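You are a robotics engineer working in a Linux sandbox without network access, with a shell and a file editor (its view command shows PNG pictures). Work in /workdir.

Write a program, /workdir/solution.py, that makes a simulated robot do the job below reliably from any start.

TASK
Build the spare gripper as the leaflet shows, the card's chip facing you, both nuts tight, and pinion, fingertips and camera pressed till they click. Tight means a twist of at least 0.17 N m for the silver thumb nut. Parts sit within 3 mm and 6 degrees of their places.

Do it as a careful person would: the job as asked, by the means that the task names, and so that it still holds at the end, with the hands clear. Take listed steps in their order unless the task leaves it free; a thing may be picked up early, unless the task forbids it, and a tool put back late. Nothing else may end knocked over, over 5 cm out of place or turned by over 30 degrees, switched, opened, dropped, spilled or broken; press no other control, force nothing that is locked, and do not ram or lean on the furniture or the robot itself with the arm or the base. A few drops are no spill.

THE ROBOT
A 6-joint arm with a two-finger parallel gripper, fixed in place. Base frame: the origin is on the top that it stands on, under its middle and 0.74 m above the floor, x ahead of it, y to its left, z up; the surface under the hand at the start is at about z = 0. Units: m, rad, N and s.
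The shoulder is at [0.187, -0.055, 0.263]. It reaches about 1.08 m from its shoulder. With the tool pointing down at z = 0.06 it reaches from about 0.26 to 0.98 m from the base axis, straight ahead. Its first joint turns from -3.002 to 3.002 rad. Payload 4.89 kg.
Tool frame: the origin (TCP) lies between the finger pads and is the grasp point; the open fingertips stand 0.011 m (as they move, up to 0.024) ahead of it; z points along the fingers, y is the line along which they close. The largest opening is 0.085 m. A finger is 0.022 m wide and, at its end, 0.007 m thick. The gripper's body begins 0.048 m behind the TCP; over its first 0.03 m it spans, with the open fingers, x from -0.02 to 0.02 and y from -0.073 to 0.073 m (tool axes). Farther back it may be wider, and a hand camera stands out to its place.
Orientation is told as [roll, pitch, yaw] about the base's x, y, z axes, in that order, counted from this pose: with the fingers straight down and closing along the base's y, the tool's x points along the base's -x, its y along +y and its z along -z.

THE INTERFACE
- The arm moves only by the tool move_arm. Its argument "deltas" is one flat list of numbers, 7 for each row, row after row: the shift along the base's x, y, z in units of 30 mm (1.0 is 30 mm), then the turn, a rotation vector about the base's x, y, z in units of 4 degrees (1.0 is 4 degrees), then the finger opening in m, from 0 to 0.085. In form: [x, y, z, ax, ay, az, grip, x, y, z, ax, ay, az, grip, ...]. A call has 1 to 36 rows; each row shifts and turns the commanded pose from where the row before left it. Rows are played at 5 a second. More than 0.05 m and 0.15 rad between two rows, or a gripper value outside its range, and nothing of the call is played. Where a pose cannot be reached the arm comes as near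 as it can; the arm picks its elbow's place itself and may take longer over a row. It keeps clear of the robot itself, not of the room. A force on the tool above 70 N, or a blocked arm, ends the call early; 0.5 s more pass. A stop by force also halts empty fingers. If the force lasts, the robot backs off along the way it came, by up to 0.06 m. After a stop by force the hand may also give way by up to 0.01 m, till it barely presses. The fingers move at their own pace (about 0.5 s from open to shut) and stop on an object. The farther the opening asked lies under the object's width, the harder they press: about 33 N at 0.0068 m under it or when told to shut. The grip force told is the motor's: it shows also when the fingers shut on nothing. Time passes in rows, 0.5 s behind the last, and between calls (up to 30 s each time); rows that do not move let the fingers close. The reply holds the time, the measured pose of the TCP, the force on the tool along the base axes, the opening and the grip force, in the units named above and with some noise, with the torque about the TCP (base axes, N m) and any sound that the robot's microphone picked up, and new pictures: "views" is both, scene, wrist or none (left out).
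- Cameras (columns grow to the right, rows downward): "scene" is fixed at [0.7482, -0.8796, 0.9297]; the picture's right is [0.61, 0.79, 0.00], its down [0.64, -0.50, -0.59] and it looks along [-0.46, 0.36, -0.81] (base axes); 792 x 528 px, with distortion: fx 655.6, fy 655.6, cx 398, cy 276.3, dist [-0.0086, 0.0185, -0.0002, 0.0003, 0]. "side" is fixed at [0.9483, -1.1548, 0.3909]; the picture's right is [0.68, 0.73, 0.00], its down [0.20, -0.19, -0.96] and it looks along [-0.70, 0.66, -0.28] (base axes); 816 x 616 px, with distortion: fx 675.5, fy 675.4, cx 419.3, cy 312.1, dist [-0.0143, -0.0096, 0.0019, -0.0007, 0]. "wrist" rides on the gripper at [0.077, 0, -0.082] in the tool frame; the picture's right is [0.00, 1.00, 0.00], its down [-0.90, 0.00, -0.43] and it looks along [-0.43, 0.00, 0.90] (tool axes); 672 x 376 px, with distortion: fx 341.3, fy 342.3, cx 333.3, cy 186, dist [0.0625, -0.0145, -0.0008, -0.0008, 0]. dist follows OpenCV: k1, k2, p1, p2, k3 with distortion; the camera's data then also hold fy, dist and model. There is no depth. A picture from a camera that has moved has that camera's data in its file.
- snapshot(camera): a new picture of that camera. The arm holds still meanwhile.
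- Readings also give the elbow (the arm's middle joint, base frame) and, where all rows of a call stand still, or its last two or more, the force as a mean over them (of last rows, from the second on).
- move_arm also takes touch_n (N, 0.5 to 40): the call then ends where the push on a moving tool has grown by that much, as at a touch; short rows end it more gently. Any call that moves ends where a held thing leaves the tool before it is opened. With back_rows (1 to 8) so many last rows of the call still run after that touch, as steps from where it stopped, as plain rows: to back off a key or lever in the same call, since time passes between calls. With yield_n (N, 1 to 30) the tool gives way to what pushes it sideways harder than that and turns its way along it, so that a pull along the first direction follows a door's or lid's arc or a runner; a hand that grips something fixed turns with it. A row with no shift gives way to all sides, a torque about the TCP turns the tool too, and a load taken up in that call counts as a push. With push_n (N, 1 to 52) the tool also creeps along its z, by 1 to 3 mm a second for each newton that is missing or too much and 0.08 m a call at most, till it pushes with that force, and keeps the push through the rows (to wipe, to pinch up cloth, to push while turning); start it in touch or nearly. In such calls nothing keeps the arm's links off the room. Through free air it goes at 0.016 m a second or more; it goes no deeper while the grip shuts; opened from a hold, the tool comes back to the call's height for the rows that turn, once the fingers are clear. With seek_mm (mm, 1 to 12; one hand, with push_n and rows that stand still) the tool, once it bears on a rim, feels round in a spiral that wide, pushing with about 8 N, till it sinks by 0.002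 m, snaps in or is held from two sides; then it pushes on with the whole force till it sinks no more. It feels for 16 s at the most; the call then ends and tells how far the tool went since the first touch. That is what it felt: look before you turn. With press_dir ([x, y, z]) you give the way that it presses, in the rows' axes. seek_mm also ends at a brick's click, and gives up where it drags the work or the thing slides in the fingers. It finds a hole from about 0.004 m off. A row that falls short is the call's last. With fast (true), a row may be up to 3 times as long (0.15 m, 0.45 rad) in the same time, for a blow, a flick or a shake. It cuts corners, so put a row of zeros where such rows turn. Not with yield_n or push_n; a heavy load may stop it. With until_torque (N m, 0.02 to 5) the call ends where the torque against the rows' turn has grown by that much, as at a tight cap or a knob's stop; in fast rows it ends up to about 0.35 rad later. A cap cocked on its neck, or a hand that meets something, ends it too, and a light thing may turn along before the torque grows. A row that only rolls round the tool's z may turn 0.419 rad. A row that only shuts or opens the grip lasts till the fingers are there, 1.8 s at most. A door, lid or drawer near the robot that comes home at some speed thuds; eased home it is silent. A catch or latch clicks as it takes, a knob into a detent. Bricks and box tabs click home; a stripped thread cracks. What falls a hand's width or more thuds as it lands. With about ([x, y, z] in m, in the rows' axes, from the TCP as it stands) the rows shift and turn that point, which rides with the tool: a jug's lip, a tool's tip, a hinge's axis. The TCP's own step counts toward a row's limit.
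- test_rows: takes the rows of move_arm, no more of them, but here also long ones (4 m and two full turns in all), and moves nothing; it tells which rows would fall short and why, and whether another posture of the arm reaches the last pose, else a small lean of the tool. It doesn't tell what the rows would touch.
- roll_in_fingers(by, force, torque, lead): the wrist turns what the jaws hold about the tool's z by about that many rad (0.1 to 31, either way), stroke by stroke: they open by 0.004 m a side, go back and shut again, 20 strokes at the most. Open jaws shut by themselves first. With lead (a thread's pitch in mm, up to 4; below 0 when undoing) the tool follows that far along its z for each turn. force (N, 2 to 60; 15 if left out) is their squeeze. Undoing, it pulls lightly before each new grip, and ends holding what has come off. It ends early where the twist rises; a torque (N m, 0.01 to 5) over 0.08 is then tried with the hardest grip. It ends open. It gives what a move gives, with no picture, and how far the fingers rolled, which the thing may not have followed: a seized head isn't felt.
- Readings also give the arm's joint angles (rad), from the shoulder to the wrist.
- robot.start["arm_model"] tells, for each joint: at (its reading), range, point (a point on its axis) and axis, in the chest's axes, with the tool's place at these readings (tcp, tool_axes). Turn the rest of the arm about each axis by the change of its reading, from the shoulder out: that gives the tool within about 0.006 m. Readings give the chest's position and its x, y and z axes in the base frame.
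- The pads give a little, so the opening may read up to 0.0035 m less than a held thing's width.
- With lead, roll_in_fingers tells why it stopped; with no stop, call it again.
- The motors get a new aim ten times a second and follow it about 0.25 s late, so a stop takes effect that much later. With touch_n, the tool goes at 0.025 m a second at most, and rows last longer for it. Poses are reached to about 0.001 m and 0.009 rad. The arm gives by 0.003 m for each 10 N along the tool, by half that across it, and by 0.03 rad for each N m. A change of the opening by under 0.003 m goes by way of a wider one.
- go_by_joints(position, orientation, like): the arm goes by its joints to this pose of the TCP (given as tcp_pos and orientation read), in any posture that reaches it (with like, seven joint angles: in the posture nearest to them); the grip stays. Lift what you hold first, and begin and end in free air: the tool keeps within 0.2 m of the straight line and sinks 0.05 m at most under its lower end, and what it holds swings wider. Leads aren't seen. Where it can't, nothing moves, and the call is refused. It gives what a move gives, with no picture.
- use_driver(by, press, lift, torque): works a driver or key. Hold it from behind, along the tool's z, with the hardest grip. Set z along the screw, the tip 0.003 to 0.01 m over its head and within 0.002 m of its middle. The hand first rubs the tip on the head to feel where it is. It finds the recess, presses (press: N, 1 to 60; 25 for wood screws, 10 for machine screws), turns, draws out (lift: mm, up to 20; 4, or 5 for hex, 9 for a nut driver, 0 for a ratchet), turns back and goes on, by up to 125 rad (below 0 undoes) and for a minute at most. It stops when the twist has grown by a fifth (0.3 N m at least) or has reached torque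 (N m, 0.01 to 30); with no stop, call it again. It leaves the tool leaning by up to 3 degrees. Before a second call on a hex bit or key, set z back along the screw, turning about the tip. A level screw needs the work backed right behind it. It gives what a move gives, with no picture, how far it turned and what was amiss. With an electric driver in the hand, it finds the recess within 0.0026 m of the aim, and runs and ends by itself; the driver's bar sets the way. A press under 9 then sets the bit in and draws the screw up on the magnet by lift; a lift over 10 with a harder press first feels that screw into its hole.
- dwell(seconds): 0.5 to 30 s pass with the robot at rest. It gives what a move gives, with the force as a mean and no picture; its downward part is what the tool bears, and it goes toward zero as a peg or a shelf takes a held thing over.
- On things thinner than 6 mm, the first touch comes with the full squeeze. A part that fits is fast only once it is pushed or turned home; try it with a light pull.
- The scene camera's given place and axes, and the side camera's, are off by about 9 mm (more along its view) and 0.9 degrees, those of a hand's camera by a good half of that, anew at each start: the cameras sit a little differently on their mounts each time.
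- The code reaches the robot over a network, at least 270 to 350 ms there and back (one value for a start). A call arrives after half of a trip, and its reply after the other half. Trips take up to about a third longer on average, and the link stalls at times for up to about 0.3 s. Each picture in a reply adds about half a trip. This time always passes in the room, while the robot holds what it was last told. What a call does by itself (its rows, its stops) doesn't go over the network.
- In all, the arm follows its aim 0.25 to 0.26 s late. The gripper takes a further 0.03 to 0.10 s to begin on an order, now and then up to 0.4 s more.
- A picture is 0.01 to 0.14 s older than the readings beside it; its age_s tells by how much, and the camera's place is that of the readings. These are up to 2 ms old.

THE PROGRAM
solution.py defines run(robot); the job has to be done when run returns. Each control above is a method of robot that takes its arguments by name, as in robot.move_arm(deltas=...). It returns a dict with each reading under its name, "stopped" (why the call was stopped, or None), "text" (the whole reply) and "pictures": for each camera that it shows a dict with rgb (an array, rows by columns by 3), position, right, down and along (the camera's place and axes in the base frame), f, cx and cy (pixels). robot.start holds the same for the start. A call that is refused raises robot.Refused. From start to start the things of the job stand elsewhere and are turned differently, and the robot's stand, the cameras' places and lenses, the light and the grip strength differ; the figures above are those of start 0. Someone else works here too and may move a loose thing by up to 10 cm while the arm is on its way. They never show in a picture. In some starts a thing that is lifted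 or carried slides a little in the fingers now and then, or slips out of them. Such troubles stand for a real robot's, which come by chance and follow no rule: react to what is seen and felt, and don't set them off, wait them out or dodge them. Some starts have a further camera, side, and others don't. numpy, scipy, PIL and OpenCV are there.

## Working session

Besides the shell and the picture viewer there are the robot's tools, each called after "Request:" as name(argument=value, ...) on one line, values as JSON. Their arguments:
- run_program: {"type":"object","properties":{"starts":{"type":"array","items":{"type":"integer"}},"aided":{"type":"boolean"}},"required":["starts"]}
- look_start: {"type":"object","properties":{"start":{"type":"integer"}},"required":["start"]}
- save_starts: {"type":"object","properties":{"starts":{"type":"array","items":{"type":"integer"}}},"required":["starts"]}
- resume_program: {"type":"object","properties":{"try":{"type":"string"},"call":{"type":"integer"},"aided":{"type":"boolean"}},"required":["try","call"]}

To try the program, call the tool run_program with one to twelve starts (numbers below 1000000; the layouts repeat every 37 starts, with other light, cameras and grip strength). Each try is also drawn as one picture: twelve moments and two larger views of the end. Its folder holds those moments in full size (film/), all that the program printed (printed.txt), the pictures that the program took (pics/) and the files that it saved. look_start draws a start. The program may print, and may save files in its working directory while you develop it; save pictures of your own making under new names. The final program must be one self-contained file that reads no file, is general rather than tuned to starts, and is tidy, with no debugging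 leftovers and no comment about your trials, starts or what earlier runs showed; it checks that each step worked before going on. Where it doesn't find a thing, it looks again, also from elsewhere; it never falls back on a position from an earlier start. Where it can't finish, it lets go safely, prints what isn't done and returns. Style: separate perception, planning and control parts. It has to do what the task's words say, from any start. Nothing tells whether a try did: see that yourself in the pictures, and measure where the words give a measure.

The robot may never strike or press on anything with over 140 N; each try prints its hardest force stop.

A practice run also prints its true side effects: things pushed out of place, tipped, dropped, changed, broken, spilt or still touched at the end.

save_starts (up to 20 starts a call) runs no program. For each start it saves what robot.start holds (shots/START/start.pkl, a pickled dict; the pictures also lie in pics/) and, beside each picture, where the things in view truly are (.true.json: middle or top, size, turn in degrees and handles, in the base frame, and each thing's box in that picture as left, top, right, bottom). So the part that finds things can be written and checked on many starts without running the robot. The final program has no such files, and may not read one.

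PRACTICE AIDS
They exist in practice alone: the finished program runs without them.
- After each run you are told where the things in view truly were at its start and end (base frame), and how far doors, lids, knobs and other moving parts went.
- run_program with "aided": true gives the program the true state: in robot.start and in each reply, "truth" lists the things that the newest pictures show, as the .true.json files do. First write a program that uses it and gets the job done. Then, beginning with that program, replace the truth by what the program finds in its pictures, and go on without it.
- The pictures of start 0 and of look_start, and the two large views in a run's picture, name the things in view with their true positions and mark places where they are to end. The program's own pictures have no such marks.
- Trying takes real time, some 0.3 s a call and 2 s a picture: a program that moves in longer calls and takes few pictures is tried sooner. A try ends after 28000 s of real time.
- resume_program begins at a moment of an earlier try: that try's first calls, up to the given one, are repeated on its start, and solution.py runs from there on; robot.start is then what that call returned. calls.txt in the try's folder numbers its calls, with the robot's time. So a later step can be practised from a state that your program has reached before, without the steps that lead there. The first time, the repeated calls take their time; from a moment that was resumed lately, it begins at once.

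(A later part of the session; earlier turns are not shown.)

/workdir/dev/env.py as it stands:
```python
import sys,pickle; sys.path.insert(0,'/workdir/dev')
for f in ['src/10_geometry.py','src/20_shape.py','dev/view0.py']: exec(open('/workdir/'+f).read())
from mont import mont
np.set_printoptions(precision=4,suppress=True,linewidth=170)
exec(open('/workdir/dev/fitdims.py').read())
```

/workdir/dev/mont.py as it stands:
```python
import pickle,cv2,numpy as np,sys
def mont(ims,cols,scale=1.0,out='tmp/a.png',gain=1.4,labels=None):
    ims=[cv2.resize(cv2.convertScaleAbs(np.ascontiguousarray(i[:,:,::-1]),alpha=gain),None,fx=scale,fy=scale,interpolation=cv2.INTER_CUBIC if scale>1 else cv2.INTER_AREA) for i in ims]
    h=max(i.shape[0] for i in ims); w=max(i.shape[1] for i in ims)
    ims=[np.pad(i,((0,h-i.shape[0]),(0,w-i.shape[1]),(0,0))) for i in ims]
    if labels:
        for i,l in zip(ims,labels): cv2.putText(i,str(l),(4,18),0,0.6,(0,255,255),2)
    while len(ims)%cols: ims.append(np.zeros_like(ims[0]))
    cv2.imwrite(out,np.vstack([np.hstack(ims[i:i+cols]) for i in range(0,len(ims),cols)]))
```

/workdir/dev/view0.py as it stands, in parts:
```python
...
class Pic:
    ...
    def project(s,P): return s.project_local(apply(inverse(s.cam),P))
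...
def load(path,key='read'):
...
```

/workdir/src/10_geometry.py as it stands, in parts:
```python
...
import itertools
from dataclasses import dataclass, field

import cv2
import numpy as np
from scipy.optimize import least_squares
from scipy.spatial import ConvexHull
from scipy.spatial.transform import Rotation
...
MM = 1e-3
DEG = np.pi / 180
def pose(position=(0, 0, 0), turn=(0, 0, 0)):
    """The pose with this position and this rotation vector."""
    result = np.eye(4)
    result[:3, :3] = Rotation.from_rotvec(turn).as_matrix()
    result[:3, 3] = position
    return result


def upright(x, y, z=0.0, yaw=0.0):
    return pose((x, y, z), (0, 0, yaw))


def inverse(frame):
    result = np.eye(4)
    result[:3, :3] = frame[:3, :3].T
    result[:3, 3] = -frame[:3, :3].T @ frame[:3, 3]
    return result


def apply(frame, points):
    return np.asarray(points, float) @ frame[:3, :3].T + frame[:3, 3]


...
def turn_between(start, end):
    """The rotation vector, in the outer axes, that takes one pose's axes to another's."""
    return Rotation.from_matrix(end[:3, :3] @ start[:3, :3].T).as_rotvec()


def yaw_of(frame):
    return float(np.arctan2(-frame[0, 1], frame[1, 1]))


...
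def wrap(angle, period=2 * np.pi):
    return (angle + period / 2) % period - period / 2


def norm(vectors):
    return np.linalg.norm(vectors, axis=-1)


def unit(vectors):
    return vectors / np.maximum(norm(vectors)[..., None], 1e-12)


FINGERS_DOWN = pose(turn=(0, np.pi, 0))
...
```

```bash
cd /workdir; python3 - <<'E'
import json,glob,collections
zs=collections.defaultdict(set)
for s in range(40):
    for f in glob.glob(f'shots/{s}/pics/*scene.true.json'):
        for t in json.load(open(f))['things']: zs[t['name']].add((tuple(t.get('foot_top_z',())),tuple(t['size'])))
for k,v in zs.items(): print(k,v)
import pickle
s=pickle.load(open('shots/1/start.pkl','rb')); print(s.keys()); print(s['text']); print({k:(v if k!='rgb' else v.shape) for k,v in s['pictures']['wrist'].items()}); print(s['arm_model'])
for i in range(0,40,3):
    s=pickle.load(open(f'shots/{i}/start.pkl','rb')); w=s['pictures']['wrist']; print(i,s['tcp_pos'],s['orientation'],s['chest position'],w['f'],w['cx'],w['cy'],w['rgb'].shape,w['dist'])
E
```

```text
gear motor {((0.0, 0.037), (0.025, 0.025, 0.037))}
teal cover plate {((0.0, 0.008), (0.092, 0.056, 0.008))}
blue spacer {((0.0, 0.012), (0.014, 0.014, 0.012))}
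steel roller {((0.0, 0.009), (0.016, 0.016, 0.009))}
red end stop {((0.0, 0.014), (0.014, 0.014, 0.014))}
toothed rack {((0.0, 0.031), (0.134, 0.035, 0.031))}
orange finger {((0.0, 0.073), (0.03, 0.02, 0.073))}
green circuit card {((0.008, 0.054), (0.036, 0.003, 0.046))}
camera bracket {((0.008, 0.081), (0.028, 0.018, 0.073)), ((0.007, 0.082), (0.028, 0.018, 0.073))}
brass pinion {((0.0, 0.009), (0.024, 0.024, 0.009))}
rubber fingertip {((0.0, 0.024), (0.016, 0.022, 0.024))}
dict_keys(['stopped', 'text', 'time', 'tcp_pos', 'orientation', 'force', 'moment', 'opening', 'finger_force', 'joint angles', 'elbow', 'chest position', 'chest axes', 'pictures', 'arm_model'])
time: 0.0
tcp_pos: [0.4207, -0.253, 0.3767]
orientation: [0.0, 0.0, 0.0]
force: [-0.4, -0.6, -0.2]
moment: [-0.02, -0.01, 0.0]
opening: 0.0852
finger_force: 0.0
joint angles: [-0.922, -0.159, 0.0, 1.894, 1.735, 1.571, -0.92]
elbow: [0.024, 0.0586, 0.6845]
chest position: [0.0002, 0.0, 0.2629]
chest axes: [[1.0, 0.0, 0.0], [0.0, 1.0, 0.0], [0.0, 0.0, 1.0]]
{'position': array([ 0.3436, -0.2534,  0.4579]), 'right': array([ 2.e-04,  1.e+00, -2.e-04]), 'down': array([ 9.029e-01, -1.000e-04,  4.298e-01]), 'along': array([ 4.298e-01, -3.000e-04, -9.029e-01]), 'f': 341.3, 'cx': 333.3, 'cy': 186.0, 'fy': 342.3, 'dist': array([ 0.0625, -0.0145, -0.0008, -0.0008,  0.    ]), 'model': 'radial', 'age_s': 0.085, 'rgb': (376, 672, 3)}
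{'at': [-0.92084, -0.1583, 0.0, 1.89351, 1.73503, 1.5708, -0.92049], 'range': [[-2.96706, 2.96706], [-1.65806, 1.95477], [0.0, 0.0], [0.03491, 2.86234], [-1.15192, 4.76475], [-2.96706, 2.96706], [-3.05433, 3.05433]], 'point': [[0.06, 0.0, 0.0], [0.1699, 0.0835, 0.0], [0.1699, 0.0835, 0.0], [0.025, 0.0576, 0.4197], [0.2591, -0.2503, 0.3556], [0.3602, -0.1734, 0.3556], [0.4207, -0.253, 0.2556]], 'axis': [[0.0, 0.0, 1.0], [0.7961, 0.6052, 0.0], [0.0, 0.0, 0.0], [0.7961, 0.6052, 0.0], [-0.7961, -0.6052, 0.0], [-0.6052, 0.7961, 0.0], [0.0, 0.0, -1.0]], 'slides': [False, False, False, False, False, False, False], 'tcp': [0.4207, -0.253, 0.1136], 'tool_axes': [[-1.0, 0.0002, 0.0], [0.0002, 1.0, 0.0], [0.0, 0.0, -1.0]]}
0 [-0.0324, -0.5495, 0.3394] [0.0, 0.0, 0.0] [0.0001, -0.0, 0.2629] 341.3 333.3 186.0 (376, 672, 3) [ 0.0625 -0.0145 -0.0008 -0.0008  0.    ]
3 [0.1906, -0.6056, 0.3598] [0.0, 0.0, 0.0] [0.0001, -0.0002, 0.263] 341.3 333.3 186.0 (376, 672, 3) [ 0.0625 -0.0145 -0.0008 -0.0008  0.    ]
6 [0.5903, -0.2314, 0.3543] [0.0, 0.0, 0.0] [0.0001, -0.0001, 0.263] 341.3 333.3 186.0 (376, 672, 3) [ 0.0625 -0.0145 -0.0008 -0.0008  0.    ]
9 [0.3123, -0.488, 0.3463] [0.0, 0.0, 0.0] [-0.0001, -0.0, 0.2631] 341.3 333.3 186.0 (376, 672, 3) [ 0.0625 -0.0145 -0.0008 -0.0008  0.    ]
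12 [0.025, -0.5564, 0.2907] [0.0, 0.0, -0.002] [-0.0001, 0.0001, 0.2631] 341.3 333.3 186.0 (376, 672, 3) [ 0.0625 -0.0145 -0.0008 -0.0008  0.    ]
15 [0.4007, -0.3889, 0.3431] [0.0, 0.0, 0.0] [0.0001, -0.0001, 0.263] 341.3 333.3 186.0 (376, 672, 3) [ 0.0625 -0.0145 -0.0008 -0.0008  0.    ]
18 [0.4393, -0.295, 0.3571] [0.0, 0.0, 0.0] [-0.0013, -0.0002, 0.2629] 341.3 333.3 186.0 (376, 672, 3) [ 0.0625 -0.0145 -0.0008 -0.0008  0.    ]
21 [0.241, -0.5082, 0.3555] [0.0, 0.0, 0.0] [-0.0002, 0.0001, 0.2629] 341.3 333.3 186.0 (376, 672, 3) [ 0.0625 -0.0145 -0.0008 -0.0008  0.    ]
24 [0.5074, -0.1076, 0.3348] [0.0, 0.0, 0.0] [-0.0001, -0.0002, 0.263] 341.3 333.3 186.0 (376, 672, 3) [ 0.0625 -0.0145 -0.0008 -0.0008  0.    ]
27 [0.3628, -0.2831, 0.277] [0.0, 0.0, 0.0] [0.0002, 0.0, 0.263] 341.3 333.3 186.0 (376, 672, 3) [ 0.0625 -0.0145 -0.0008 -0.0008  0.    ]
30 [0.2426, -0.4542, 0.3246] [0.0, 0.0, 0.0] [0.0, -0.0002, 0.263] 341.3 333.3 186.0 (376, 672, 3) [ 0.0625 -0.0145 -0.0008 -0.0008  0.    ]
33 [0.4643, -0.1308, 0.3056] [0.0, 0.0, 0.0] [-0.0002, -0.0, 0.263] 341.3 333.3 186.0 (376, 672, 3) [ 0.0625 -0.0145 -0.0008 -0.0008  0.    ]
36 [0.1615, -0.4072, 0.296] [0.0, 0.0, 0.0] [-0.0001, -0.0001, 0.2631] 341.3 333.3 186.0 (376, 672, 3) [ 0.0625 -0.0145 -0.0008 -0.0008  0.    ]
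39 [0.0891, -0.4411, 0.3616] [0.0, 0.0, 0.0] [0.0001, -0.0, 0.263] 341.3 333.3 186.0 (376, 672, 3) [ 0.0625 -0.0145 -0.0008 -0.0008  0.    ]
```

```bash
cd /workdir; cp src/20_shape.py dev/shape_dev.py; sed -i "s#'src/20_shape.py'#'dev/shape_dev.py'#" dev/env.py
cat > src/20_shape.py <<'E'
# ======================================================================================
# Shapes: unions of convex solids, with the edges that a camera can see of them
# ======================================================================================

@dataclass
class Solid:
    corners: np.ndarray
    colour: str
    edges: list = field(default_factory=list)
    cylinder: tuple = None

    def planes(self):
        return np.unique(np.round(ConvexHull(self.corners).equations, 7), axis=0)


def loft(lower, upper, colour):
    """The solid between two polygons whose corners correspond."""
    lower, upper = np.array(lower, float) * MM, np.array(upper, float) * MM
    edges = []
    for i in range(len(lower)):
        edges += [(lower[i - 1], lower[i]), (upper[i - 1], upper[i]), (lower[i], upper[i])]
    return Solid(np.vstack([lower, upper]), colour, edges)


def rectangle(x, y, length, width, z):
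    return [(x + a * length / 2, y + b * width / 2, z) for a, b in ((-1, -1), (1, -1), (1, 1), (-1, 1))]


def box(x, y, length, width, bottom, top, colour):
    return loft(rectangle(x, y, length, width, bottom), rectangle(x, y, length, width, top), colour)


def circle(x, y, diameter, z, sides=16):
    angles = np.arange(sides) * 2 * np.pi / sides
    return np.c_[x + diameter / 2 * np.cos(angles), y + diameter / 2 * np.sin(angles), np.full(sides, z)]


def cylinder(x, y, diameter, bottom, top, colour):
    corners = np.vstack([circle(x, y, diameter, bottom), circle(x, y, diameter, top)])
    return Solid(corners * MM, colour, cylinder=tuple(np.array([x, y, diameter / 2, bottom, top]) * MM))


class Shape:
    """Solids, and outlines on their faces (the rims of holes), sampled for matching with pictures."""

    def __init__(self, solids, outlines=(), spacing=1.5):
        self.solids = solids
        self.spacing = spacing * MM
        self.corners = np.vstack([solid.corners for solid in solids])
        self.low, self.high = self.corners.min(0), self.corners.max(0)
        self.middle = (self.low + self.high) / 2
        self.radius = norm(self.corners - self.middle).max()
        self._stack_planes()
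        self._sample_edges([np.array(outline, float) * MM for outline in outlines])

    def _stack_planes(self):
        planes = [solid.planes() for solid in self.solids]
        self.planes = np.zeros((len(planes), max(map(len, planes)), 4), np.float32)
        self.planes[:, :, 3] = -1
        for i, rows in enumerate(planes):
            self.planes[i, :len(rows)] = rows

    def _steps(self, length, least=1):
        count = max(least, int(length / self.spacing))
        return (np.arange(count) + 0.5) / count

    def _line(self, start, end):
        along = self._steps(norm(end - start))[:, None]
        return np.c_[start + along * (end - start), np.tile(unit(end - start), (len(along), 1))]

    def _ring(self, x, y, radius, z):
        angles = self._steps(2 * np.pi * radius, 12) * 2 * np.pi
        cos, sin, zero = np.cos(angles), np.sin(angles), 0 * angles
        return np.c_[x + radius * cos, y + radius * sin, z + zero, -sin, cos, zero]

    def _sample_edges(self, outlines):
        samples = [self._line(outline[i - 1], outline[i]) for outline in outlines for i in range(len(outline))]
        flanks = []
        for solid in self.solids:
            for start, end in solid.edges:
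                line = self._line(start, end)
                samples.append(line[self._is_crease(line[:, :3], line[:, 3:])])
            if solid.cylinder:
                x, y, radius, bottom, top = solid.cylinder
                samples += [self._ring(x, y, radius, z) for z in (bottom, top)]
                heights = bottom + self._steps(top - bottom) * (top - bottom)
                flanks += [(x, y, z, side * radius) for z in heights for side in (-1, 1)]
        self.edge_points, self.edge_tangents = np.hsplit(np.vstack(samples), 2)
        self.flanks = np.array(flanks).reshape(-1, 4)

    def _heights(self, points):
        """The height of each point over each face of each solid."""
        normals = self.planes[:, :, :3].reshape(-1, 3)
        heights = points.astype(np.float32) @ normals.T
        return heights.reshape((len(points),) + self.planes.shape[:2]) + self.planes[:, :, 3]

    def distance(self, points):
        """How far, at least, each point lies outside the shape (below zero: inside)."""
        return self._heights(points).max(2).min(1)

    def _is_crease(self, points, tangents):
        """False where an edge is buried or runs flush between two solids."""
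        first = unit(np.cross(tangents, (0.31, 0.52, 0.8)))
        second = np.cross(tangents, first)
        angles = (np.arange(36) * np.pi / 18)[:, None, None]
        probes = points + 0.2 * MM * (np.cos(angles) * first + np.sin(angles) * second)
        inside = (self.distance(probes.reshape(-1, 3)) < 0).reshape(36, -1).sum(0)
        return (abs(inside - 18) > 1) & (inside < 35)

    def hides(self, points, eye, margin=-0.15 * MM):
        """Which of the points the shape, grown by the margin, hides from the eye (all in its frame)."""
        start = self._heights(points) - np.float32(margin)
        rate = self._heights(eye[None]) - np.float32(margin) - start
        crossing = -start / np.where(abs(rate) < 1e-9, np.float32(1e-9), rate)
        enter = np.where(rate <= -1e-9, crossing, 0).max(2)
        leave = np.where(rate > -1e-9, crossing, 1).min(2)
        return (np.maximum(enter, 0) < np.minimum(leave, 1)).any(1)

    def edges(self, eye):
        """Points and tangents of all edges, with the cylinders' flanks as the eye sees them."""
        centres, radii = self.flanks[:, :3], self.flanks[:, 3:]
        toward = (eye - centres) * (1, 1, 0)
        reach = np.maximum(norm(toward)[:, None], abs(radii) + 1e-6)
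        toward = toward / reach
        across = np.cross((0, 0, 1), toward)
        flanks = centres + radii ** 2 / reach * toward + radii * np.sqrt(1 - (radii / reach) ** 2) * across
        upward = np.tile((0.0, 0.0, 1.0), (len(flanks), 1))
        return np.vstack([self.edge_points, flanks]), np.vstack([self.edge_tangents, upward])


E
cat > src/30_kit.py <<'E'
# ======================================================================================
# The kit: each thing stands on z = 0 of its own frame, as it does on the bench
# ======================================================================================

@dataclass(eq=False)
class Kind:
    name: str
    shape: Shape
    colour: str
    period: float  # the turn about its z after which it is the same again; 0 for a round thing


def draw_housing():
    """x points to the front, y along the racks."""
    solids = [box(0, 0, 97.1, 138.4, 0, 7.3, "silver"), box(3, 0, 130, 47.8, 26.6, 33.2, "dark"),
              cylinder(0, 0, 33, 33.2, 43.3, "dark"), box(56.2, 0, 18.4, 30.5, 33.2, 51.5, "dark"),
              box(-54, 0, 10, 44.9, 33.2, 48.45, "dark")]
    for side in (-1, 1):
        solids += [box(0, side * 59.05, 55.6, 73.5, 26.1, 61.5, "dark"),
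                   box(side * 30.9, side * 35, 21.8, 21.6, 46.3, 61.5, "dark"),
                   box(0, side * 44, 24.7, 7.2, 61.5, 65.3, "dark"),
                   cylinder(0, side * 30, 5.5, 61.5, 92.75, "silver"),
                   cylinder(0, side * 87, 4.6, 61.5, 72, "silver"),
                   cylinder(side * 32, side * 35, 4.6, 61.5, 72, "silver")]
        for end in (-1, 1):
            solids += [cylinder(end * 40.3, side * 59.9, 9.3, 7.3, 11.9, "silver"),
                       box(end * 25.9, side * 64.05, 3.8, 27.5, 61.5, 65.4, "dark")]
    mouths = [circle(0, 0, 26.1, 43.3, 32), rectangle(56.2, 0, 9.5, 20.75, 51.5), rectangle(-54, 0, 2.5, 36.9, 48.45)]
    return Shape(solids, mouths, spacing=2.5)


def draw_sleeve(diameter, height, bore, colour):
    return Shape([cylinder(0, 0, diameter, 0, height, colour)], [circle(0, 0, bore, height)], spacing=1.0)


def draw_motor():
    return Shape([cylinder(0, 0, 24.6, 0, 15.5, "silver"), cylinder(0, 0, 24.6, 15.5, 27.5, "brass"),
                  cylinder(0, 0, 3.8, 27.5, 36.3, "silver")])


def draw_rack():
    return Shape([box(-57, -0.2, 19.85, 34.4, 0, 14.6, "white"), box(9.9, -12.6, 113.9, 9.65, 0, 9.6, "white"),
                  box(-56.9, 5.5, 11.6, 11.3, 14.6, 30.6, "white")])


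def draw_cover():
    holes = [circle(x, 0, 7.2, 7.7) for x in (-30, 30)]
    return Shape([box(0, 0, 91.7, 55.7, 0, 7.7, "teal")], holes, spacing=2.0)


def draw_nut():
    return Shape([cylinder(0, 0, 13.6, 0, 6.6, "silver"), cylinder(0, 0, 23.9, 6.6, 16.8, "silver")],
                 [circle(0, 0, 9.65, 16.8)], spacing=1.2)


def draw_bracket():
    return Shape([box(0, 0, 19.7, 7.8, 0, 59.2, "silver"), box(0, 0, 27.5, 17, 59.2, 63.4, "silver"),
                  box(0, 0, 15.4, 7.8, 63.4, 72.6, "silver")])


def draw_card():
    """The chip is on the side of -y."""
    return Shape([box(0, 0, 35.8, 1.6, 0, 45.7, "green"), box(0, -1.5, 14, 1.4, 16.4, 30.2, "dark")])


def draw_finger():
    """It leans toward +x."""
    profile = [(-15, 17), (5, 17), (14.85, 46.2), (14.85, 59.35), (-1.1, 59.35)]
    arm = loft(*([(x, y, z) for x, z in profile] for y in (-9.75, 9.75)), "orange")
    return Shape([box(-5, 0, 19.9, 19.5, 0, 17, "orange"), arm, box(6.95, 0, 7.6, 13.4, 59.35, 72.6, "orange")])


def draw_camera():
    lenses = [circle(x, 0, 12.2, 28.3) for x in (-10, 10)]
    return Shape([box(0, 0, 32.3, 23.4, 0, 9.5, "dark"), box(0, 0, 39.5, 23.4, 9.5, 28.1, "dark")], lenses)


def draw_holder():
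    return Shape([box(0, 0, 140, 50, 0, 7.7, "wood"), box(-35, 0, 48.5, 12.1, 7.7, 23.5, "wood"),
                  box(40, 0, 32, 20, 7.7, 23.5, "wood")], spacing=2.0)


HOUSING = Kind("housing", draw_housing(), "dark", 2 * np.pi)
HOLDER = Kind("holder", draw_holder(), "wood", 2 * np.pi)
MOTOR = Kind("motor", draw_motor(), "brass", 0)
PINION = Kind("pinion", draw_sleeve(23.5, 8.9, 4.35, "brass"), "brass", 0)
SPACER = Kind("spacer", draw_sleeve(13.7, 11.4, 6.75, "blue"), "blue", 0)
ROLLER = Kind("roller", draw_sleeve(15.6, 8.3, 6.07, "silver"), "silver", 0)
STOP = Kind("end stop", draw_sleeve(13.85, 13.2, 5.75, "red"), "red", 0)
RACK = Kind("rack", draw_rack(), "white", 2 * np.pi)
COVER = Kind("cover", draw_cover(), "teal", np.pi)
NUT = Kind("thumb nut", draw_nut(), "silver", 0)
BRACKET = Kind("bracket", draw_bracket(), "silver", np.pi)
CARD = Kind("card", draw_card(), "green", 2 * np.pi)
FINGER = Kind("finger", draw_finger(), "orange", 2 * np.pi)
TIP = Kind("fingertip", Shape([box(0, 0, 15.7, 21.9, 0, 23.15, "dark")], spacing=1.2), "dark", np.pi)
CAMERA = Kind("camera", draw_camera(), "dark", np.pi)


E
cat > tmp/col.py <<'E'
import sys,pickle,json,glob; sys.path.insert(0,'dev')
for f in ['src/10_geometry.py','src/20_shape.py','src/30_kit.py','dev/view0.py']: exec(open(f).read())
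np.set_printoptions(precision=2,suppress=True,linewidth=170)
N={'gear motor':MOTOR,'teal cover plate':COVER,'blue spacer':SPACER,'steel roller':ROLLER,'red end stop':STOP,'toothed rack':RACK,'orange finger':FINGER,'green circuit card':CARD,'camera bracket':BRACKET,'brass pinion':PINION,'rubber fingertip':TIP}
import collections
S=collections.defaultdict(list)
for s in (1,2,3,4,5,8,12,13):
    P=load(f'runs/009_start{s}/log.pkl'); th=json.load(open(f'shots/{s}/pics/000_scene.true.json'))['things']
    for p in P:
        tab=np.median(p.rgb[:250].reshape(-1,3),0)
        if p is P[1]: print(s,tab,np.std((p.rgb.astype(float)-cv2.GaussianBlur(p.rgb.astype(np.float32),(0,0),2))[150:200,420:500]))
        for t in th:
            k=N[t['name']]; T=upright(*t['centre'][:2],t['foot_top_z'][0],t['yaw']*DEG)
            uv=p.project(apply(T,k.shape.corners))
            if uv.min()<15 or uv[:,0].max()>655 or uv[:,1].max()>250: continue
            m=np.zeros(p.rgb.shape[:2],np.uint8)
            for so in k.shape.solids:
                if so.colour==k.colour: cv2.fillConvexPoly(m,cv2.convexHull(p.project(apply(T,so.corners)).astype(np.int32)),1)
            px=p.img[m>0]; L=np.log((px+3)/(tab+3))
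            a=L[:,0]-L[:,1]; b=L[:,2]-L[:,1]; c=np.hypot(a,b)
            sel=c>np.percentile(c,60) if k.colour not in('dark','silver','white') else (abs(L.mean(1))>np.percentile(abs(L.mean(1)),60))
            S[k.name].append(np.r_[s,np.median(a[sel]),np.median(b[sel]),np.median(L[sel].mean(1))])
for k,v in S.items():
    v=np.array(v); print(k,len(v),'a',np.percentile(v[:,1],[0,50,100]),'b',np.percentile(v[:,2],[0,50,100]),'l',np.percentile(v[:,3],[0,50,100]))
E
python3 tmp/col.py
```

```text
1 [142. 152. 158.] 1.7427141634529408
2 [110. 108. 105.] 1.9446122176891396
3 [105. 108. 106.] 7.7950431307216705
4 [177. 160. 146.] 4.659707255777271
5 [ 97.  98. 100.] 1.5526180624910664
8 [105. 104. 103.] 1.1241479136797292
12 [135. 142. 142.] 2.348087505784277
13 [132. 126. 117.] 3.9154468249004157
end stop 29 a [1.08 1.16 1.24] b [-0.13 -0.11 -0.09] l [-1.01 -0.71 -0.54]
finger 17 a [0.65 0.75 0.82] b [-1.32 -1.02 -0.72] l [-0.86 -0.55 -0.15]
fingertip 18 a [0.03 0.06 0.11] b [-0.05 -0.02  0.01] l [-1.76 -1.42 -0.97]
motor 14 a [0.24 0.28 0.33] b [-1.15 -1.07 -0.91] l [-0.68  0.1   0.3 ]
cover 16 a [-1.12 -0.96 -0.77] b [-0.03 -0.03 -0.02] l [-0.5  -0.32 -0.17]
spacer 24 a [-0.58 -0.38 -0.3 ] b [0.58 0.65 0.73] l [-0.8  -0.54 -0.37]
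roller 24 a [-0.    0.04  0.06] b [-0.04 -0.02  0.02] l [-0.65 -0.3   0.87]
pinion 17 a [0.25 0.31 0.36] b [-1.43 -1.13 -1.03] l [-1.08 -0.19  0.16]
rack 12 a [0.02 0.05 0.07] b [-0.07 -0.06 -0.05] l [0.4  0.49 0.53]
card 16 a [-0.28 -0.04  0.24] b [-0.61 -0.54 -0.41] l [-0.93 -0.62 -0.16]
bracket 11 a [0.03 0.04 0.24] b [-0.4  -0.01  0.01] l [-0.55  0.57  0.81]
```

```bash
cd /workdir; cat > tmp/leaf.py <<'E'
import sys,pickle,json,glob; sys.path.insert(0,'dev')
import numpy as np,cv2
from mont import mont
ims=[pickle.load(open(f'shots/{s}/start.pkl','rb'))['pictures']['scene']['rgb'] for s in (2,7,9,14,17,21,26,30,33)]
mont(ims,3,0.8,gain=1.2)
E
python3 tmp/leaf.py; grep -rn "test_rows" dev/*.py | head; cat runs/003_start4/printed.txt | cut -c1-400 | head -30
```

```text
cat: runs/003_start4/printed.txt: No such file or directory
```

View /workdir/tmp/a.png

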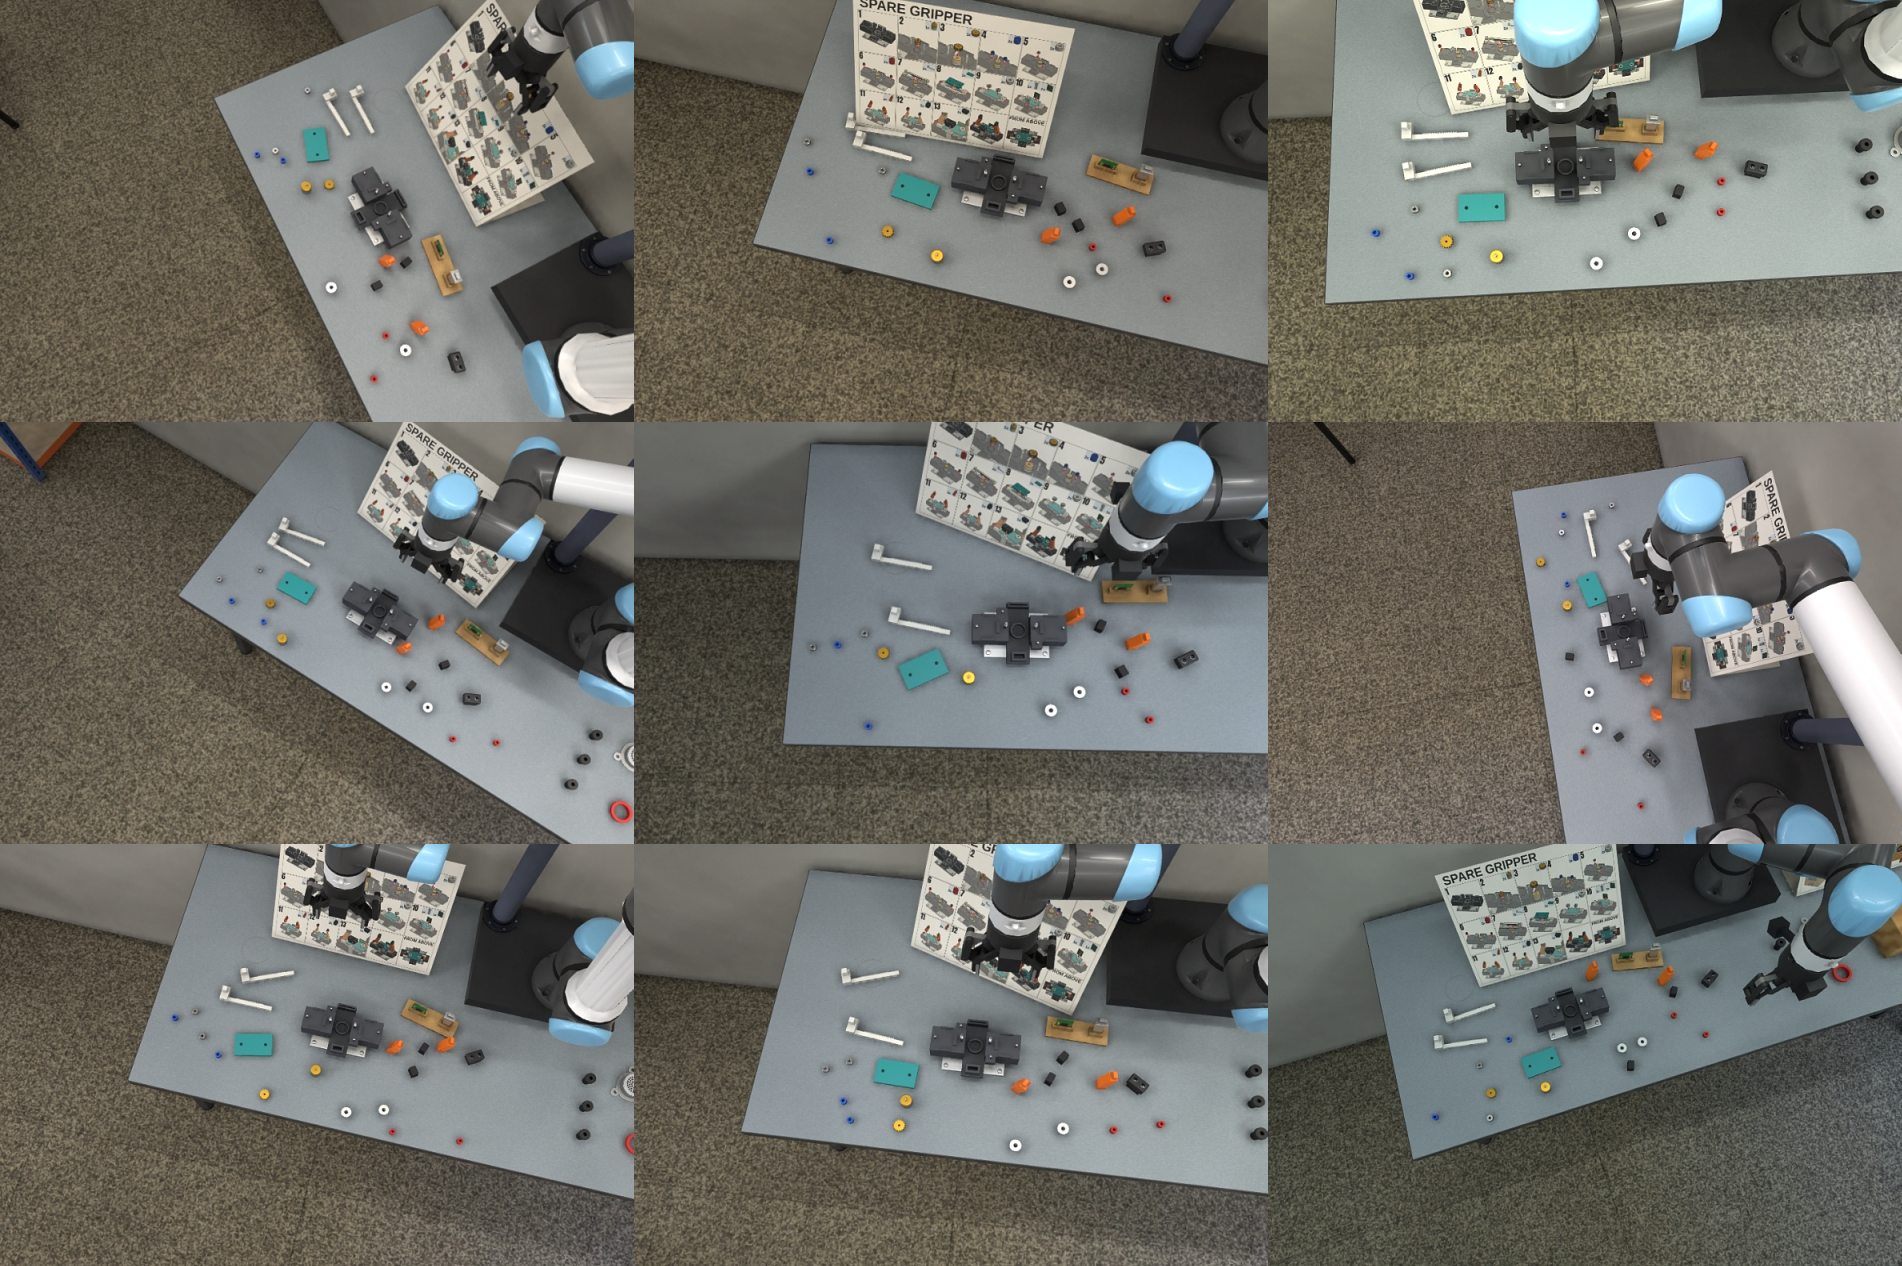

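```bash
cd /workdir; python3 - <<'E'
s=open('src/30_kit.py').read()
s=s.replace('''    period: float  # the turn about its z after which it is the same again; 0 for a round thing

''','''    period: float  # the turn about its z after which it is the same again; 0 for a round thing


@dataclass(eq=False)
class Thing:
    kind: Kind
    frame: np.ndarray

    @property
    def middle(self):
        return apply(self.frame, self.kind.shape.middle)

    def distance(self, points):
        return self.kind.shape.distance(apply(inverse(self.frame), points))

''')
s=s.replace('''HOUSING = Kind(''','''def draw_leaflet():
    """It leans back from its lower edge, toward -x."""
    profile = [(0, 0), (-160, 250), (-162, 248.7), (-2.4, 0)]
    return Shape([loft(*([(x, y, z) for x, z in profile] for y in (-210, 210)), "white")], spacing=8.0)


@lru_cache(maxsize=None)
def hand_at(opening_mm):
    """The robot's own hand in the tool's frame, with its fingers this far open."""
    pad, tip = opening_mm / 2, fingertip_lead(opening_mm * MM) / MM
    solids = [box(0, 0, 75, 85, -150, -72, "dark"), box(0, 0, 40, 60, -72, -62, "dark"),
              box(62, 0, 66, 34, -130, -76, "dark"), box(-50, 0, 30, 40, -140, -95, "dark")]
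    for side in (-1, 1):
        def slab(width, inner, outer, z):
            return rectangle(0, side * (inner + outer) / 2, width, outer - inner, z)

        solids += [loft(slab(22, pad, pad + 7.5, tip), slab(22, pad, pad + 7.5, tip - 38), "dark"),
                   loft(slab(15, pad + 6, pad + 13, tip - 4), slab(27, pad + 2, pad + 32, tip - 48), "dark"),
                   loft(slab(39, pad + 1, pad + 14, tip - 39), slab(39, 6, 20, -78), "dark"),
                   loft(slab(27, pad + 18, pad + 32, tip - 48), slab(27, 50, 69, -62 - 0.3 * opening_mm), "dark")]
    return Kind("hand", Shape(solids, spacing=3.0), "dark", 2 * np.pi)


def fingertip_lead(opening):
    """How far the fingertips stand ahead of the TCP: each finger swings on a link."""
    return float(np.sqrt(0.0575 ** 2 - (opening / 2 - 0.0057) ** 2) - 0.033)


LEAFLET = Kind("leaflet", draw_leaflet(), "white", 2 * np.pi)
HOUSING = Kind(''')
open('src/30_kit.py','w').write(s)
s=open('src/10_geometry.py').read()
s=s.replace("from dataclasses import dataclass, field\n","from dataclasses import dataclass, field\nfrom functools import cached_property, lru_cache\n").replace("from scipy.optimize import least_squares\n","")
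open('src/10_geometry.py','w').write(s)
E
cat > src/40_perception.py <<'E'
# ======================================================================================
# Perception: things are found by their colours and edges, then fitted to the edges
# ======================================================================================

# The logarithms of red over green and of blue over green, counted from the bench's colour.
HUES = {"red": (1.16, -0.11), "orange": (0.75, -1.0), "brass": (0.3, -1.1), "wood": (0.3, -0.6),
        "green": (-0.27, -0.5), "teal": (-0.96, -0.03), "blue": (-0.38, 0.65)}
DIRECTIONS = 8
FIXED = 1e-7
ON_A_SURFACE = (0.02, 0.02, FIXED, FIXED, FIXED, 0.3)  # how far a fit may shift and turn a thing


class View:
    """A picture, its camera, and what rides in front of that camera."""

    def __init__(self, picture, riders=()):
        self.told = np.eye(4)
        axes = np.array([picture["right"], picture["down"], picture["along"]], float).T
        self.told[:3, :3] = Rotation.from_matrix(axes).as_matrix()
        self.told[:3, 3] = picture["position"]
        self.camera = self.told
        self.focal = np.array([picture["f"], picture.get("fy", picture["f"])], float)
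        self.centre = np.array([picture["cx"], picture["cy"]], float)
        self.distortion = np.array(picture.get("dist", np.zeros(5)), float)
        self.image = cv2.GaussianBlur(np.asarray(picture["rgb"], np.float32), (0, 0), 0.6)
        self.size = np.array(self.image.shape[1::-1])
        self.riders = list(riders)

    @property
    def eye(self):
        return self.camera[:3, 3]

    def pixels_of(self, points, camera=None):
        local = apply(inverse(self.camera if camera is None else camera), points)
        depth = np.maximum(local[..., 2], 1e-3)
        x, y = local[..., 0] / depth, local[..., 1] / depth
        k1, k2, p1, p2, k3 = self.distortion
        square = np.minimum(x * x + y * y, 2.0)
        radial = 1 + square * (k1 + square * (k2 + square * k3))
        bent = [x * radial + 2 * p1 * x * y + p2 * (square + 2 * x * x),
                y * radial + 2 * p2 * x * y + p1 * (square + 2 * y * y)]
        return np.stack(bent, -1) * self.focal + self.centre

    def points_at(self, pixels, height):
        """Where the pixels' rays meet a level plane."""
        matrix = np.array([[self.focal[0], 0, self.centre[0]], [0, self.focal[1], self.centre[1]], [0, 0, 1]])
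        flat = cv2.undistortPoints(np.array(pixels, float).reshape(-1, 1, 2), matrix, self.distortion)[:, 0]
        rays = np.c_[flat, np.ones(len(flat))] @ self.camera[:3, :3].T
        return self.eye + rays * ((height - self.eye[2]) / np.minimum(rays[:, 2], -0.05))[:, None]

    def holds(self, pixels, border=4):
        return ((pixels > border) & (pixels < self.size - 1 - border)).all(-1)

    def read(self, chart, pixels):
        spots = np.clip(np.rint(pixels).astype(int), 0, self.size - 1)
        return chart[spots[..., 1], spots[..., 0]]

    def scale_at(self, point):
        """Pixels for each metre."""
        return self.focal[0] / max((point - self.eye) @ self.camera[:3, 2], 0.05)

    def silhouette(self, things, colour=None):
        mask = np.zeros(self.image.shape[:2], np.uint8)
        for thing in things:
            for solid in thing.kind.shape.solids:
                corners = apply(thing.frame, solid.corners)
                corners = corners[(corners - self.eye) @ self.camera[:3, 2] > 0.02]
                if len(corners) > 2 and colour in (None, solid.colour):
                    outline = cv2.convexHull(np.rint(self.pixels_of(corners)).astype(np.int32))
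                    cv2.fillConvexPoly(mask, outline, 1)
        return mask > 0

    @cached_property
    def gradients(self):
        return np.stack([cv2.Sobel(self.image, -1, *order, scale=1 / 8) for order in ((1, 0), (0, 1))], -1)

    @cached_property
    def steepness(self):
        return np.sqrt((self.gradients ** 2).sum((2, 3)) / 3)

    @cached_property
    def grain(self):
        return max(0.7, float(np.percentile(self.steepness, 30)))

    @cached_property
    def edge_charts(self):
        """For each direction, how much of an edge across that direction lies at or beside each pixel."""
        strength = np.clip((self.steepness - 2 * self.grain) / (self.steepness + 2 * self.grain), 0, 1)
        charts = []
        for angle in np.arange(DIRECTIONS) * np.pi / DIRECTIONS:
            across = self.gradients @ np.float32([np.cos(angle), np.sin(angle)])
            share = (across ** 2).mean(2) / (self.steepness ** 2 + 1e-6)
            charts.append(cv2.dilate(strength * share ** 4, np.ones((3, 3), np.uint8)))
        return np.stack(charts)

    @cached_property
    def smooth(self):
        return cv2.blur(self.steepness, (7, 7)) < 2.5 * self.grain

    @cached_property
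    def tints(self):
        """For each pixel: red over green, blue over green and brightness, counted from the bench's."""
        plain = self.image[self.smooth]
        bench = np.median(plain[plain[:, 1] > 0.6 * np.percentile(plain[:, 1], 80)], axis=0)
        ratio = np.log((self.image + 3) / (bench + 3))
        return np.stack([ratio[..., 0] - ratio[..., 1], ratio[..., 2] - ratio[..., 1], ratio.mean(2)], -1)

    def coloured(self, colour):
        hue, brightness = self.tints[..., :2], self.tints[..., 2]
        if colour in HUES:
            a, b = np.array(HUES[colour]) / np.dot(HUES[colour], HUES[colour])
            along = hue @ (a, b)
            return (along > 0.45) & (abs(hue @ (-b, a)) < 0.35 * along)
        grey = norm(hue) < 0.3
        return grey & {"dark": brightness < -0.4, "silver": brightness > -1.3, "white": brightness > -0.35}[colour]

    @cached_property
    def bench(self):
        """The pixels within the outline of the bench's top."""
        plain = self.smooth & (norm(self.tints[..., :2]) < 0.07) & (abs(self.tints[..., 2]) < 0.45)
        plain = cv2.morphologyEx(plain.astype(np.uint8), cv2.MORPH_OPEN, np.ones((9, 9), np.uint8))
        mask = np.zeros_like(plain)
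        if plain.any():
            cv2.fillConvexPoly(mask, cv2.convexHull(cv2.findNonZero(plain)), 1)
        return grown(mask, 15)


def grown(mask, pixels):
    size = 2 * int(pixels) + 1
    return cv2.dilate(mask.astype(np.uint8), np.ones((size, size), np.uint8)) > 0


def visible_edges(view, thing, others=()):
    """The thing's edges that the view should show: points in its frame, their pixels, and normals there."""
    shape = thing.kind.shape
    eye = apply(inverse(thing.frame), view.eye)
    points, tangents = shape.edges(eye)
    placed = apply(thing.frame, points)
    pixels = view.pixels_of(placed)
    along = view.pixels_of(apply(thing.frame, points + tangents * MM)) - pixels
    seen = view.holds(pixels) & (norm(along) > 0.25 * MM * view.scale_at(thing.middle))
    seen[seen] = ~shape.hides(points[seen], eye)
    sight = unit(thing.middle - view.eye)
    for other in list(others) + view.riders:
        aside = norm(np.cross(other.middle - view.eye, sight))
        if other is not thing and aside < other.kind.shape.radius + 1.5 * shape.radius:
            local = inverse(other.frame)
            margin = 1.0 * MM if other in view.riders else -0.15 * MM
            seen[seen] = ~other.kind.shape.hides(apply(local, placed[seen]), apply(local, view.eye), margin)
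    return points[seen], pixels[seen], unit(along[seen] @ ((0, 1), (-1, 0)))


def nearest_edges(view, pixels, normals, reach):
    """How far along each normal the picture has its nearest clear edge, and how much that edge counts."""
    steps = np.arange(-reach - 1, reach + 1.01, 0.5)
    profiles = 0
    for aside in (-1, 0, 1):
        line = (pixels + aside * normals @ ((0, 1), (-1, 0)))[:, None] + steps[:, None] * normals[:, None]
        profiles = profiles + cv2.remap(view.image, line.astype(np.float32), None, cv2.INTER_CUBIC,
                                        borderMode=cv2.BORDER_REPLICATE) / 3
    slopes = norm(profiles[:, 2:] - profiles[:, :-2]) / np.sqrt(3)
    before, here, after, steps = slopes[:, :-2], slopes[:, 1:-1], slopes[:, 2:], steps[2:-2]
    peaks = (here >= before) & (here > after) & (here > max(2.0, 1.5 * view.grain))
    merits = peaks * np.sqrt(here) * np.exp(-0.5 * (steps / (0.6 * reach)) ** 2)
    best = np.arange(len(pixels)), merits.argmax(1)
    bend = np.minimum(before[best] - 2 * here[best] + after[best], -1e-6)
    offsets = steps[best[1]] + 0.5 * np.clip(0.5 * (before[best] - after[best]) / bend, -0.5, 0.5)
    return offsets, peaks[best] * here[best] / (here[best] + 5)


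def nudged(frame, change, pivot):
    """The frame shifted and turned, in the outer axes, about a point."""
    return pose(pivot + change[:3], change[3:]) @ pose(-pivot) @ frame


def edge_equations(view, thing, others, reach):
    """How far the thing's edges lie from the picture's, and how that goes with its pose and the camera's."""
    points, pixels, normals = visible_edges(view, thing, others)
    if len(points) < 8:
        return np.zeros((0, 12)), np.zeros(0), np.zeros(0)
    offsets, weights = nearest_edges(view, pixels, normals, reach)
    placed = apply(thing.frame, points)
    changes = np.eye(6) * 1e-5
    moved = [view.pixels_of(apply(nudged(thing.frame, change, thing.middle), points)) for change in changes]
    moved += [view.pixels_of(placed, view.camera @ pose(change[:3], change[3:])) for change in changes]
    return ((np.array(moved) - pixels) * normals).sum(2).T / 1e-5, offsets, weights


def fit(thing, views, others=(), freedom=ON_A_SURFACE, reaches=(4, 3, 2, 1.5), camera_freedom=(FIXED,) * 6):
    """The thing moved onto the views' edges. With camera_freedom, the views' camera is corrected as well."""
    stiffness = (0.4 / np.r_[freedom, camera_freedom]) ** 2
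    total = np.zeros(12)
    for reach in reaches:
        equations = [edge_equations(view, thing, others, reach) for view in views]
        slopes, offsets, weights = map(np.concatenate, zip(*equations))
        step = np.zeros(12)
        for spread in reach * np.array([1, 0.5, 0.3, 0.2, 0.2, 0.2]):
            trust = weights ** 2 / (1 + ((offsets - slopes @ step) / spread) ** 2)
            step = np.linalg.solve(slopes.T @ (slopes * trust[:, None]) + np.diag(stiffness),
                                   slopes.T @ (trust * offsets) - stiffness * total)
        total += step
        thing = Thing(thing.kind, nudged(thing.frame, step[:6], thing.middle))
        if max(camera_freedom) > FIXED:
            for view in views:
                view.camera = view.camera @ pose(step[6:9], step[9:])
    return thing


def support(thing, views, others=()):
    """From 0 to 1: how well the views bear out the thing's edges and colour. None if they don't show it."""
    marks, counts = [], []
    for view in views:
        points, pixels, normals = visible_edges(view, thing, others)
        if len(points) >= min(60, 0.2 * len(thing.kind.shape.edge_points)):
            scale = view.scale_at(thing.middle)
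            offsets, weights = nearest_edges(view, pixels, normals, 3.0)
            near = np.exp(-0.5 * (offsets / max(0.8, 0.45 * MM * scale)) ** 2)
            direction = np.rint(np.arctan2(normals[:, 1], normals[:, 0]) * DIRECTIONS / np.pi).astype(int)
            spots = np.rint(pixels).astype(int)
            aligned = view.edge_charts[direction % DIRECTIONS, spots[:, 1], spots[:, 0]] > 0.1
            cover = [other for other in list(others) + view.riders
                     if other is not thing and norm(other.middle - view.eye) < norm(thing.middle - view.eye)]
            face = view.silhouette([thing], thing.kind.colour) & ~view.silhouette(cover)
            share = view.coloured(thing.kind.colour)[face].mean() if face.any() else 1.0
            marks.append(np.mean(near * aligned * (weights > 0)) * min(1.0, share / 0.6))
            counts.append(len(points))
    return float(np.average(marks, weights=counts)) if marks else None


def suggestions(view, kind, height, free, count):
    """Upright poses on a level plane, at free pixels, where the view has the kind's colour and edges."""
    shape = kind.shape
    main = max((solid for solid in shape.solids if solid.colour == kind.colour),
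               key=lambda solid: np.ptp(solid.corners[:, :2], axis=0).prod())
    anchor = np.r_[main.corners.mean(0)[:2], main.corners[:, 2].max()]
    scale = view.scale_at(view.points_at(view.centre, height)[0])
    seeds = free & grown(view.coloured(kind.colour), 3 * MM * scale)
    if kind.colour in ("silver", "white"):
        seeds &= grown(view.steepness > 5 * view.grain, 7 * MM * scale)
    seeds = np.argwhere(seeds[::2, ::2])[:, ::-1] * 2
    turn = min(12 * DEG, 3.0 / (scale * norm(shape.corners[:, :2] - anchor[:2]).max()))
    yaws = np.linspace(0, kind.period, int(kind.period / turn) + 1, endpoint=False)
    charts = np.pad(view.edge_charts, ((0, 0), (1, 1), (1, 1)))
    tiles = (seeds // 56) @ (1, 1000)
    found = []
    for tile in np.unique(tiles):
        spots = seeds[tiles == tile]
        middle = np.rint(spots.mean(0)).astype(int)
        place = view.points_at(middle, height + anchor[2])[0]
        for yaw in yaws:
            _, pixels, normals = visible_edges(view, Thing(kind, upright(*place, yaw) @ pose(-anchor)))
            if len(pixels) < 0.2 * len(shape.edge_points):
                continue
            few = slice(None, None, 1 + len(pixels) // 80)
            direction = np.rint(np.arctan2(normals[few, 1], normals[few, 0]) * DIRECTIONS / np.pi).astype(int)
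            at = np.clip((spots - middle)[:, None] + np.rint(pixels[few]).astype(int) + 1, 0, view.size + 1)
            marks = charts[direction % DIRECTIONS, at[..., 1], at[..., 0]].mean(1)
            found += [(marks[i], spots[i], yaw) for i in np.argsort(-marks)[:3 if kind.period else 60]]
    chosen = []
    for mark, spot, yaw in sorted(found, key=lambda entry: -entry[0]):
        if mark < 0.2 or len(chosen) == count:
            break
        if all(norm(spot - other) > 8 * MM * scale or abs(wrap(yaw - turned, kind.period or 1)) > 0.5
               for other, turned in chosen):
            chosen.append((spot, yaw))
    return [Thing(kind, upright(*view.points_at(spot, height + anchor[2])[0], yaw) @ pose(-anchor))
            for spot, yaw in chosen]


def overlap(first, second):
    """Whether two things would take up the same room."""
    if norm(first.middle - second.middle) > first.kind.shape.radius + second.kind.shape.radius:
        return False
    return any((b.distance(apply(a.frame, np.vstack([a.kind.shape.edge_points, a.kind.shape.middle]))) < -2 * MM).any()
               for a, b in ((first, second), (second, first)))


def detect(kind, count, views, known, height=0.0, least=0.45):
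    """Up to so many things of a kind, standing on the bench clear of the known ones, the surest first."""
    guesses = []
    for view in views:
        free = view.bench & ~view.silhouette(list(known) + view.riders)
        guesses += suggestions(view, kind, height, free, 2 * count + 2)
    rated = []
    for guess in guesses:
        if not any(norm(guess.middle - thing.middle) < 2 * MM and norm(turn_between(guess.frame, thing.frame)) < 0.1
                   for _, thing in rated):
            thing = fit(guess, views, known)
            rated.append((support(thing, views, known) or 0.0, thing))
    found = []
    for mark, thing in sorted(rated, key=lambda entry: -entry[0]):
        if mark > least and len(found) < count and not any(overlap(thing, other) for other in found + list(known)):
            found.append(thing)
    return found


E
cat > dev/env2.py <<'E'
import sys,pickle,json,glob,time; sys.path.insert(0,'/workdir/dev')
for f in sorted(glob.glob('/workdir/src/*.py')): exec(compile(open(f).read(),f,'exec'))
from mont import mont
np.set_printoptions(precision=4,suppress=True,linewidth=170)
def tool_of(read):
    T=np.eye(4); T[:3,:3]=Rotation.from_euler('xyz',read['orientation']).as_matrix()@FINGERS_DOWN[:3,:3]; T[:3,3]=read['tcp_pos']; return T
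def load(path):
    out=[]
    for d in pickle.load(open(path,'rb')):
        r=d['read']; v=View(d['pictures']['wrist'],[Thing(hand_at(round(r['opening']*1000)),tool_of(r))]); v.tag=d['tag']; out.append(v)
    return out
def draw(view,things,scale=2,crop=None,gain=1.2,gamma=1.0,others=None,names=False):
    im=(255*(np.clip(view.image,0,255)/255.)**gamma).astype(np.uint8)
    im=cv2.resize(cv2.convertScaleAbs(im,alpha=gain),None,fx=scale,fy=scale,interpolation=cv2.INTER_CUBIC)
    al=[np.zeros((0,2))]
    for t in things:
        _,uv,n=visible_edges(view,t,things if others is None else others); al.append(uv)
        for p in uv: cv2.circle(im,tuple(((p+0.5)*scale*4-2).astype(int)),3,(255,0,255),-1,cv2.LINE_AA,2)
        if names and len(uv): cv2.putText(im,t.kind.name[:6],tuple((uv.max(0)*scale).astype(int)),0,0.5,(255,255,0),1)
    if crop:
        al=np.vstack(al)
        if len(al)==0: return im[:10,:10]
        lo=np.maximum((al.min(0)-crop)*scale,0).astype(int); hi=((al.max(0)+crop)*scale).astype(int); im=im[lo[1]:hi[1],lo[0]:hi[0]]
    return im
NAMES={'gear motor':MOTOR,'teal cover plate':COVER,'blue spacer':SPACER,'steel roller':ROLLER,'red end stop':STOP,'toothed rack':RACK,'orange finger':FINGER,'green circuit card':CARD,'camera bracket':BRACKET,'brass pinion':PINION,'rubber fingertip':TIP}
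def truth(s):
    return [Thing(NAMES[t['name']],upright(*t['centre'][:2],t['foot_top_z'][0],t['yaw']*DEG)) for t in json.load(open(f'/workdir/shots/{s}/pics/000_scene.true.json'))['things']]
E
cat > tmp/d1.py <<'E'
exec(open('dev/env2.py').read())
s=int(sys.argv[1])
V=load(f'runs/009_start{s}/log.pkl')
t=time.time(); H=detect(HOUSING,1,V[5:6]+V[1:2],[],least=0.1); print('housing',time.time()-t,H[0].frame[:3,3],yaw_of(H[0].frame),support(H[0],V))
h=fit(H[0],V,camera_freedom=(.006,)*3+(.01,)*3,reaches=(8,6,4,3,2,1.5)); print(h.frame[:3,3],yaw_of(h.frame),support(h,V),(inverse(V[0].told)@V[0].camera)[:3,3])
known=[h]
for k,n in [(COVER,1),(HOLDER,1),(FINGER,2),(MOTOR,1),(PINION,1),(SPACER,2),(STOP,2),(CAMERA,1),(TIP,2),(RACK,2),(NUT,2),(ROLLER,2)]:
    t=time.time(); F=detect(k,n+1,V,known,least=0.1); print(k.name,round(time.time()-t,1),[round(support(f,V,known),2) for f in F],[np.round(f.frame[:2,3]*1000).tolist() for f in F]); known+=F[:n]
mont([draw(v,known,1.3,names=True) for v in V[:2]+V[2:3]+V[4:]],2,gain=1)
E
python3 tmp/d1.py 4
```

```text
Traceback (most recent call last):
  File "/workdir/tmp/d1.py", line 4, in <module>
    t=time.time(); H=detect(HOUSING,1,V[5:6]+V[1:2],[],least=0.1); print('housing',time.time()-t,H[0].frame[:3,3],yaw_of(H[0].frame),support(H[0],V))
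                                                                                                 ~^^^
IndexError: list index out of range
```

```bash
cd /workdir; cat > tmp/d2.py <<'E'
exec(open('dev/env2.py').read())
V=load(f'runs/009_start4/log.pkl')
ims=[]
for v in (V[5],V[1],V[0]):
    print(v.grain)
    f=lambda m:np.dstack([m.astype(np.uint8)*255]*3)
    ims+=[draw(v,v.riders,1,others=[]),np.dstack([v.bench,v.smooth,v.coloured('dark')]).astype(np.uint8)*200,(np.dstack([v.edge_charts[0],v.edge_charts[4],v.edge_charts[2]])*255).astype(np.uint8)]
    print([ (g.frame[:2,3],yaw_of(g.frame)) for g in suggestions(v,HOUSING,0,v.bench,4)])
mont(ims,3,0.95,gain=1)
E
python3 tmp/d2.py
```

```text
Still running in the background as job /tmp/bash_jobs.1000/0b572b8e1101 (pid 2275).
```

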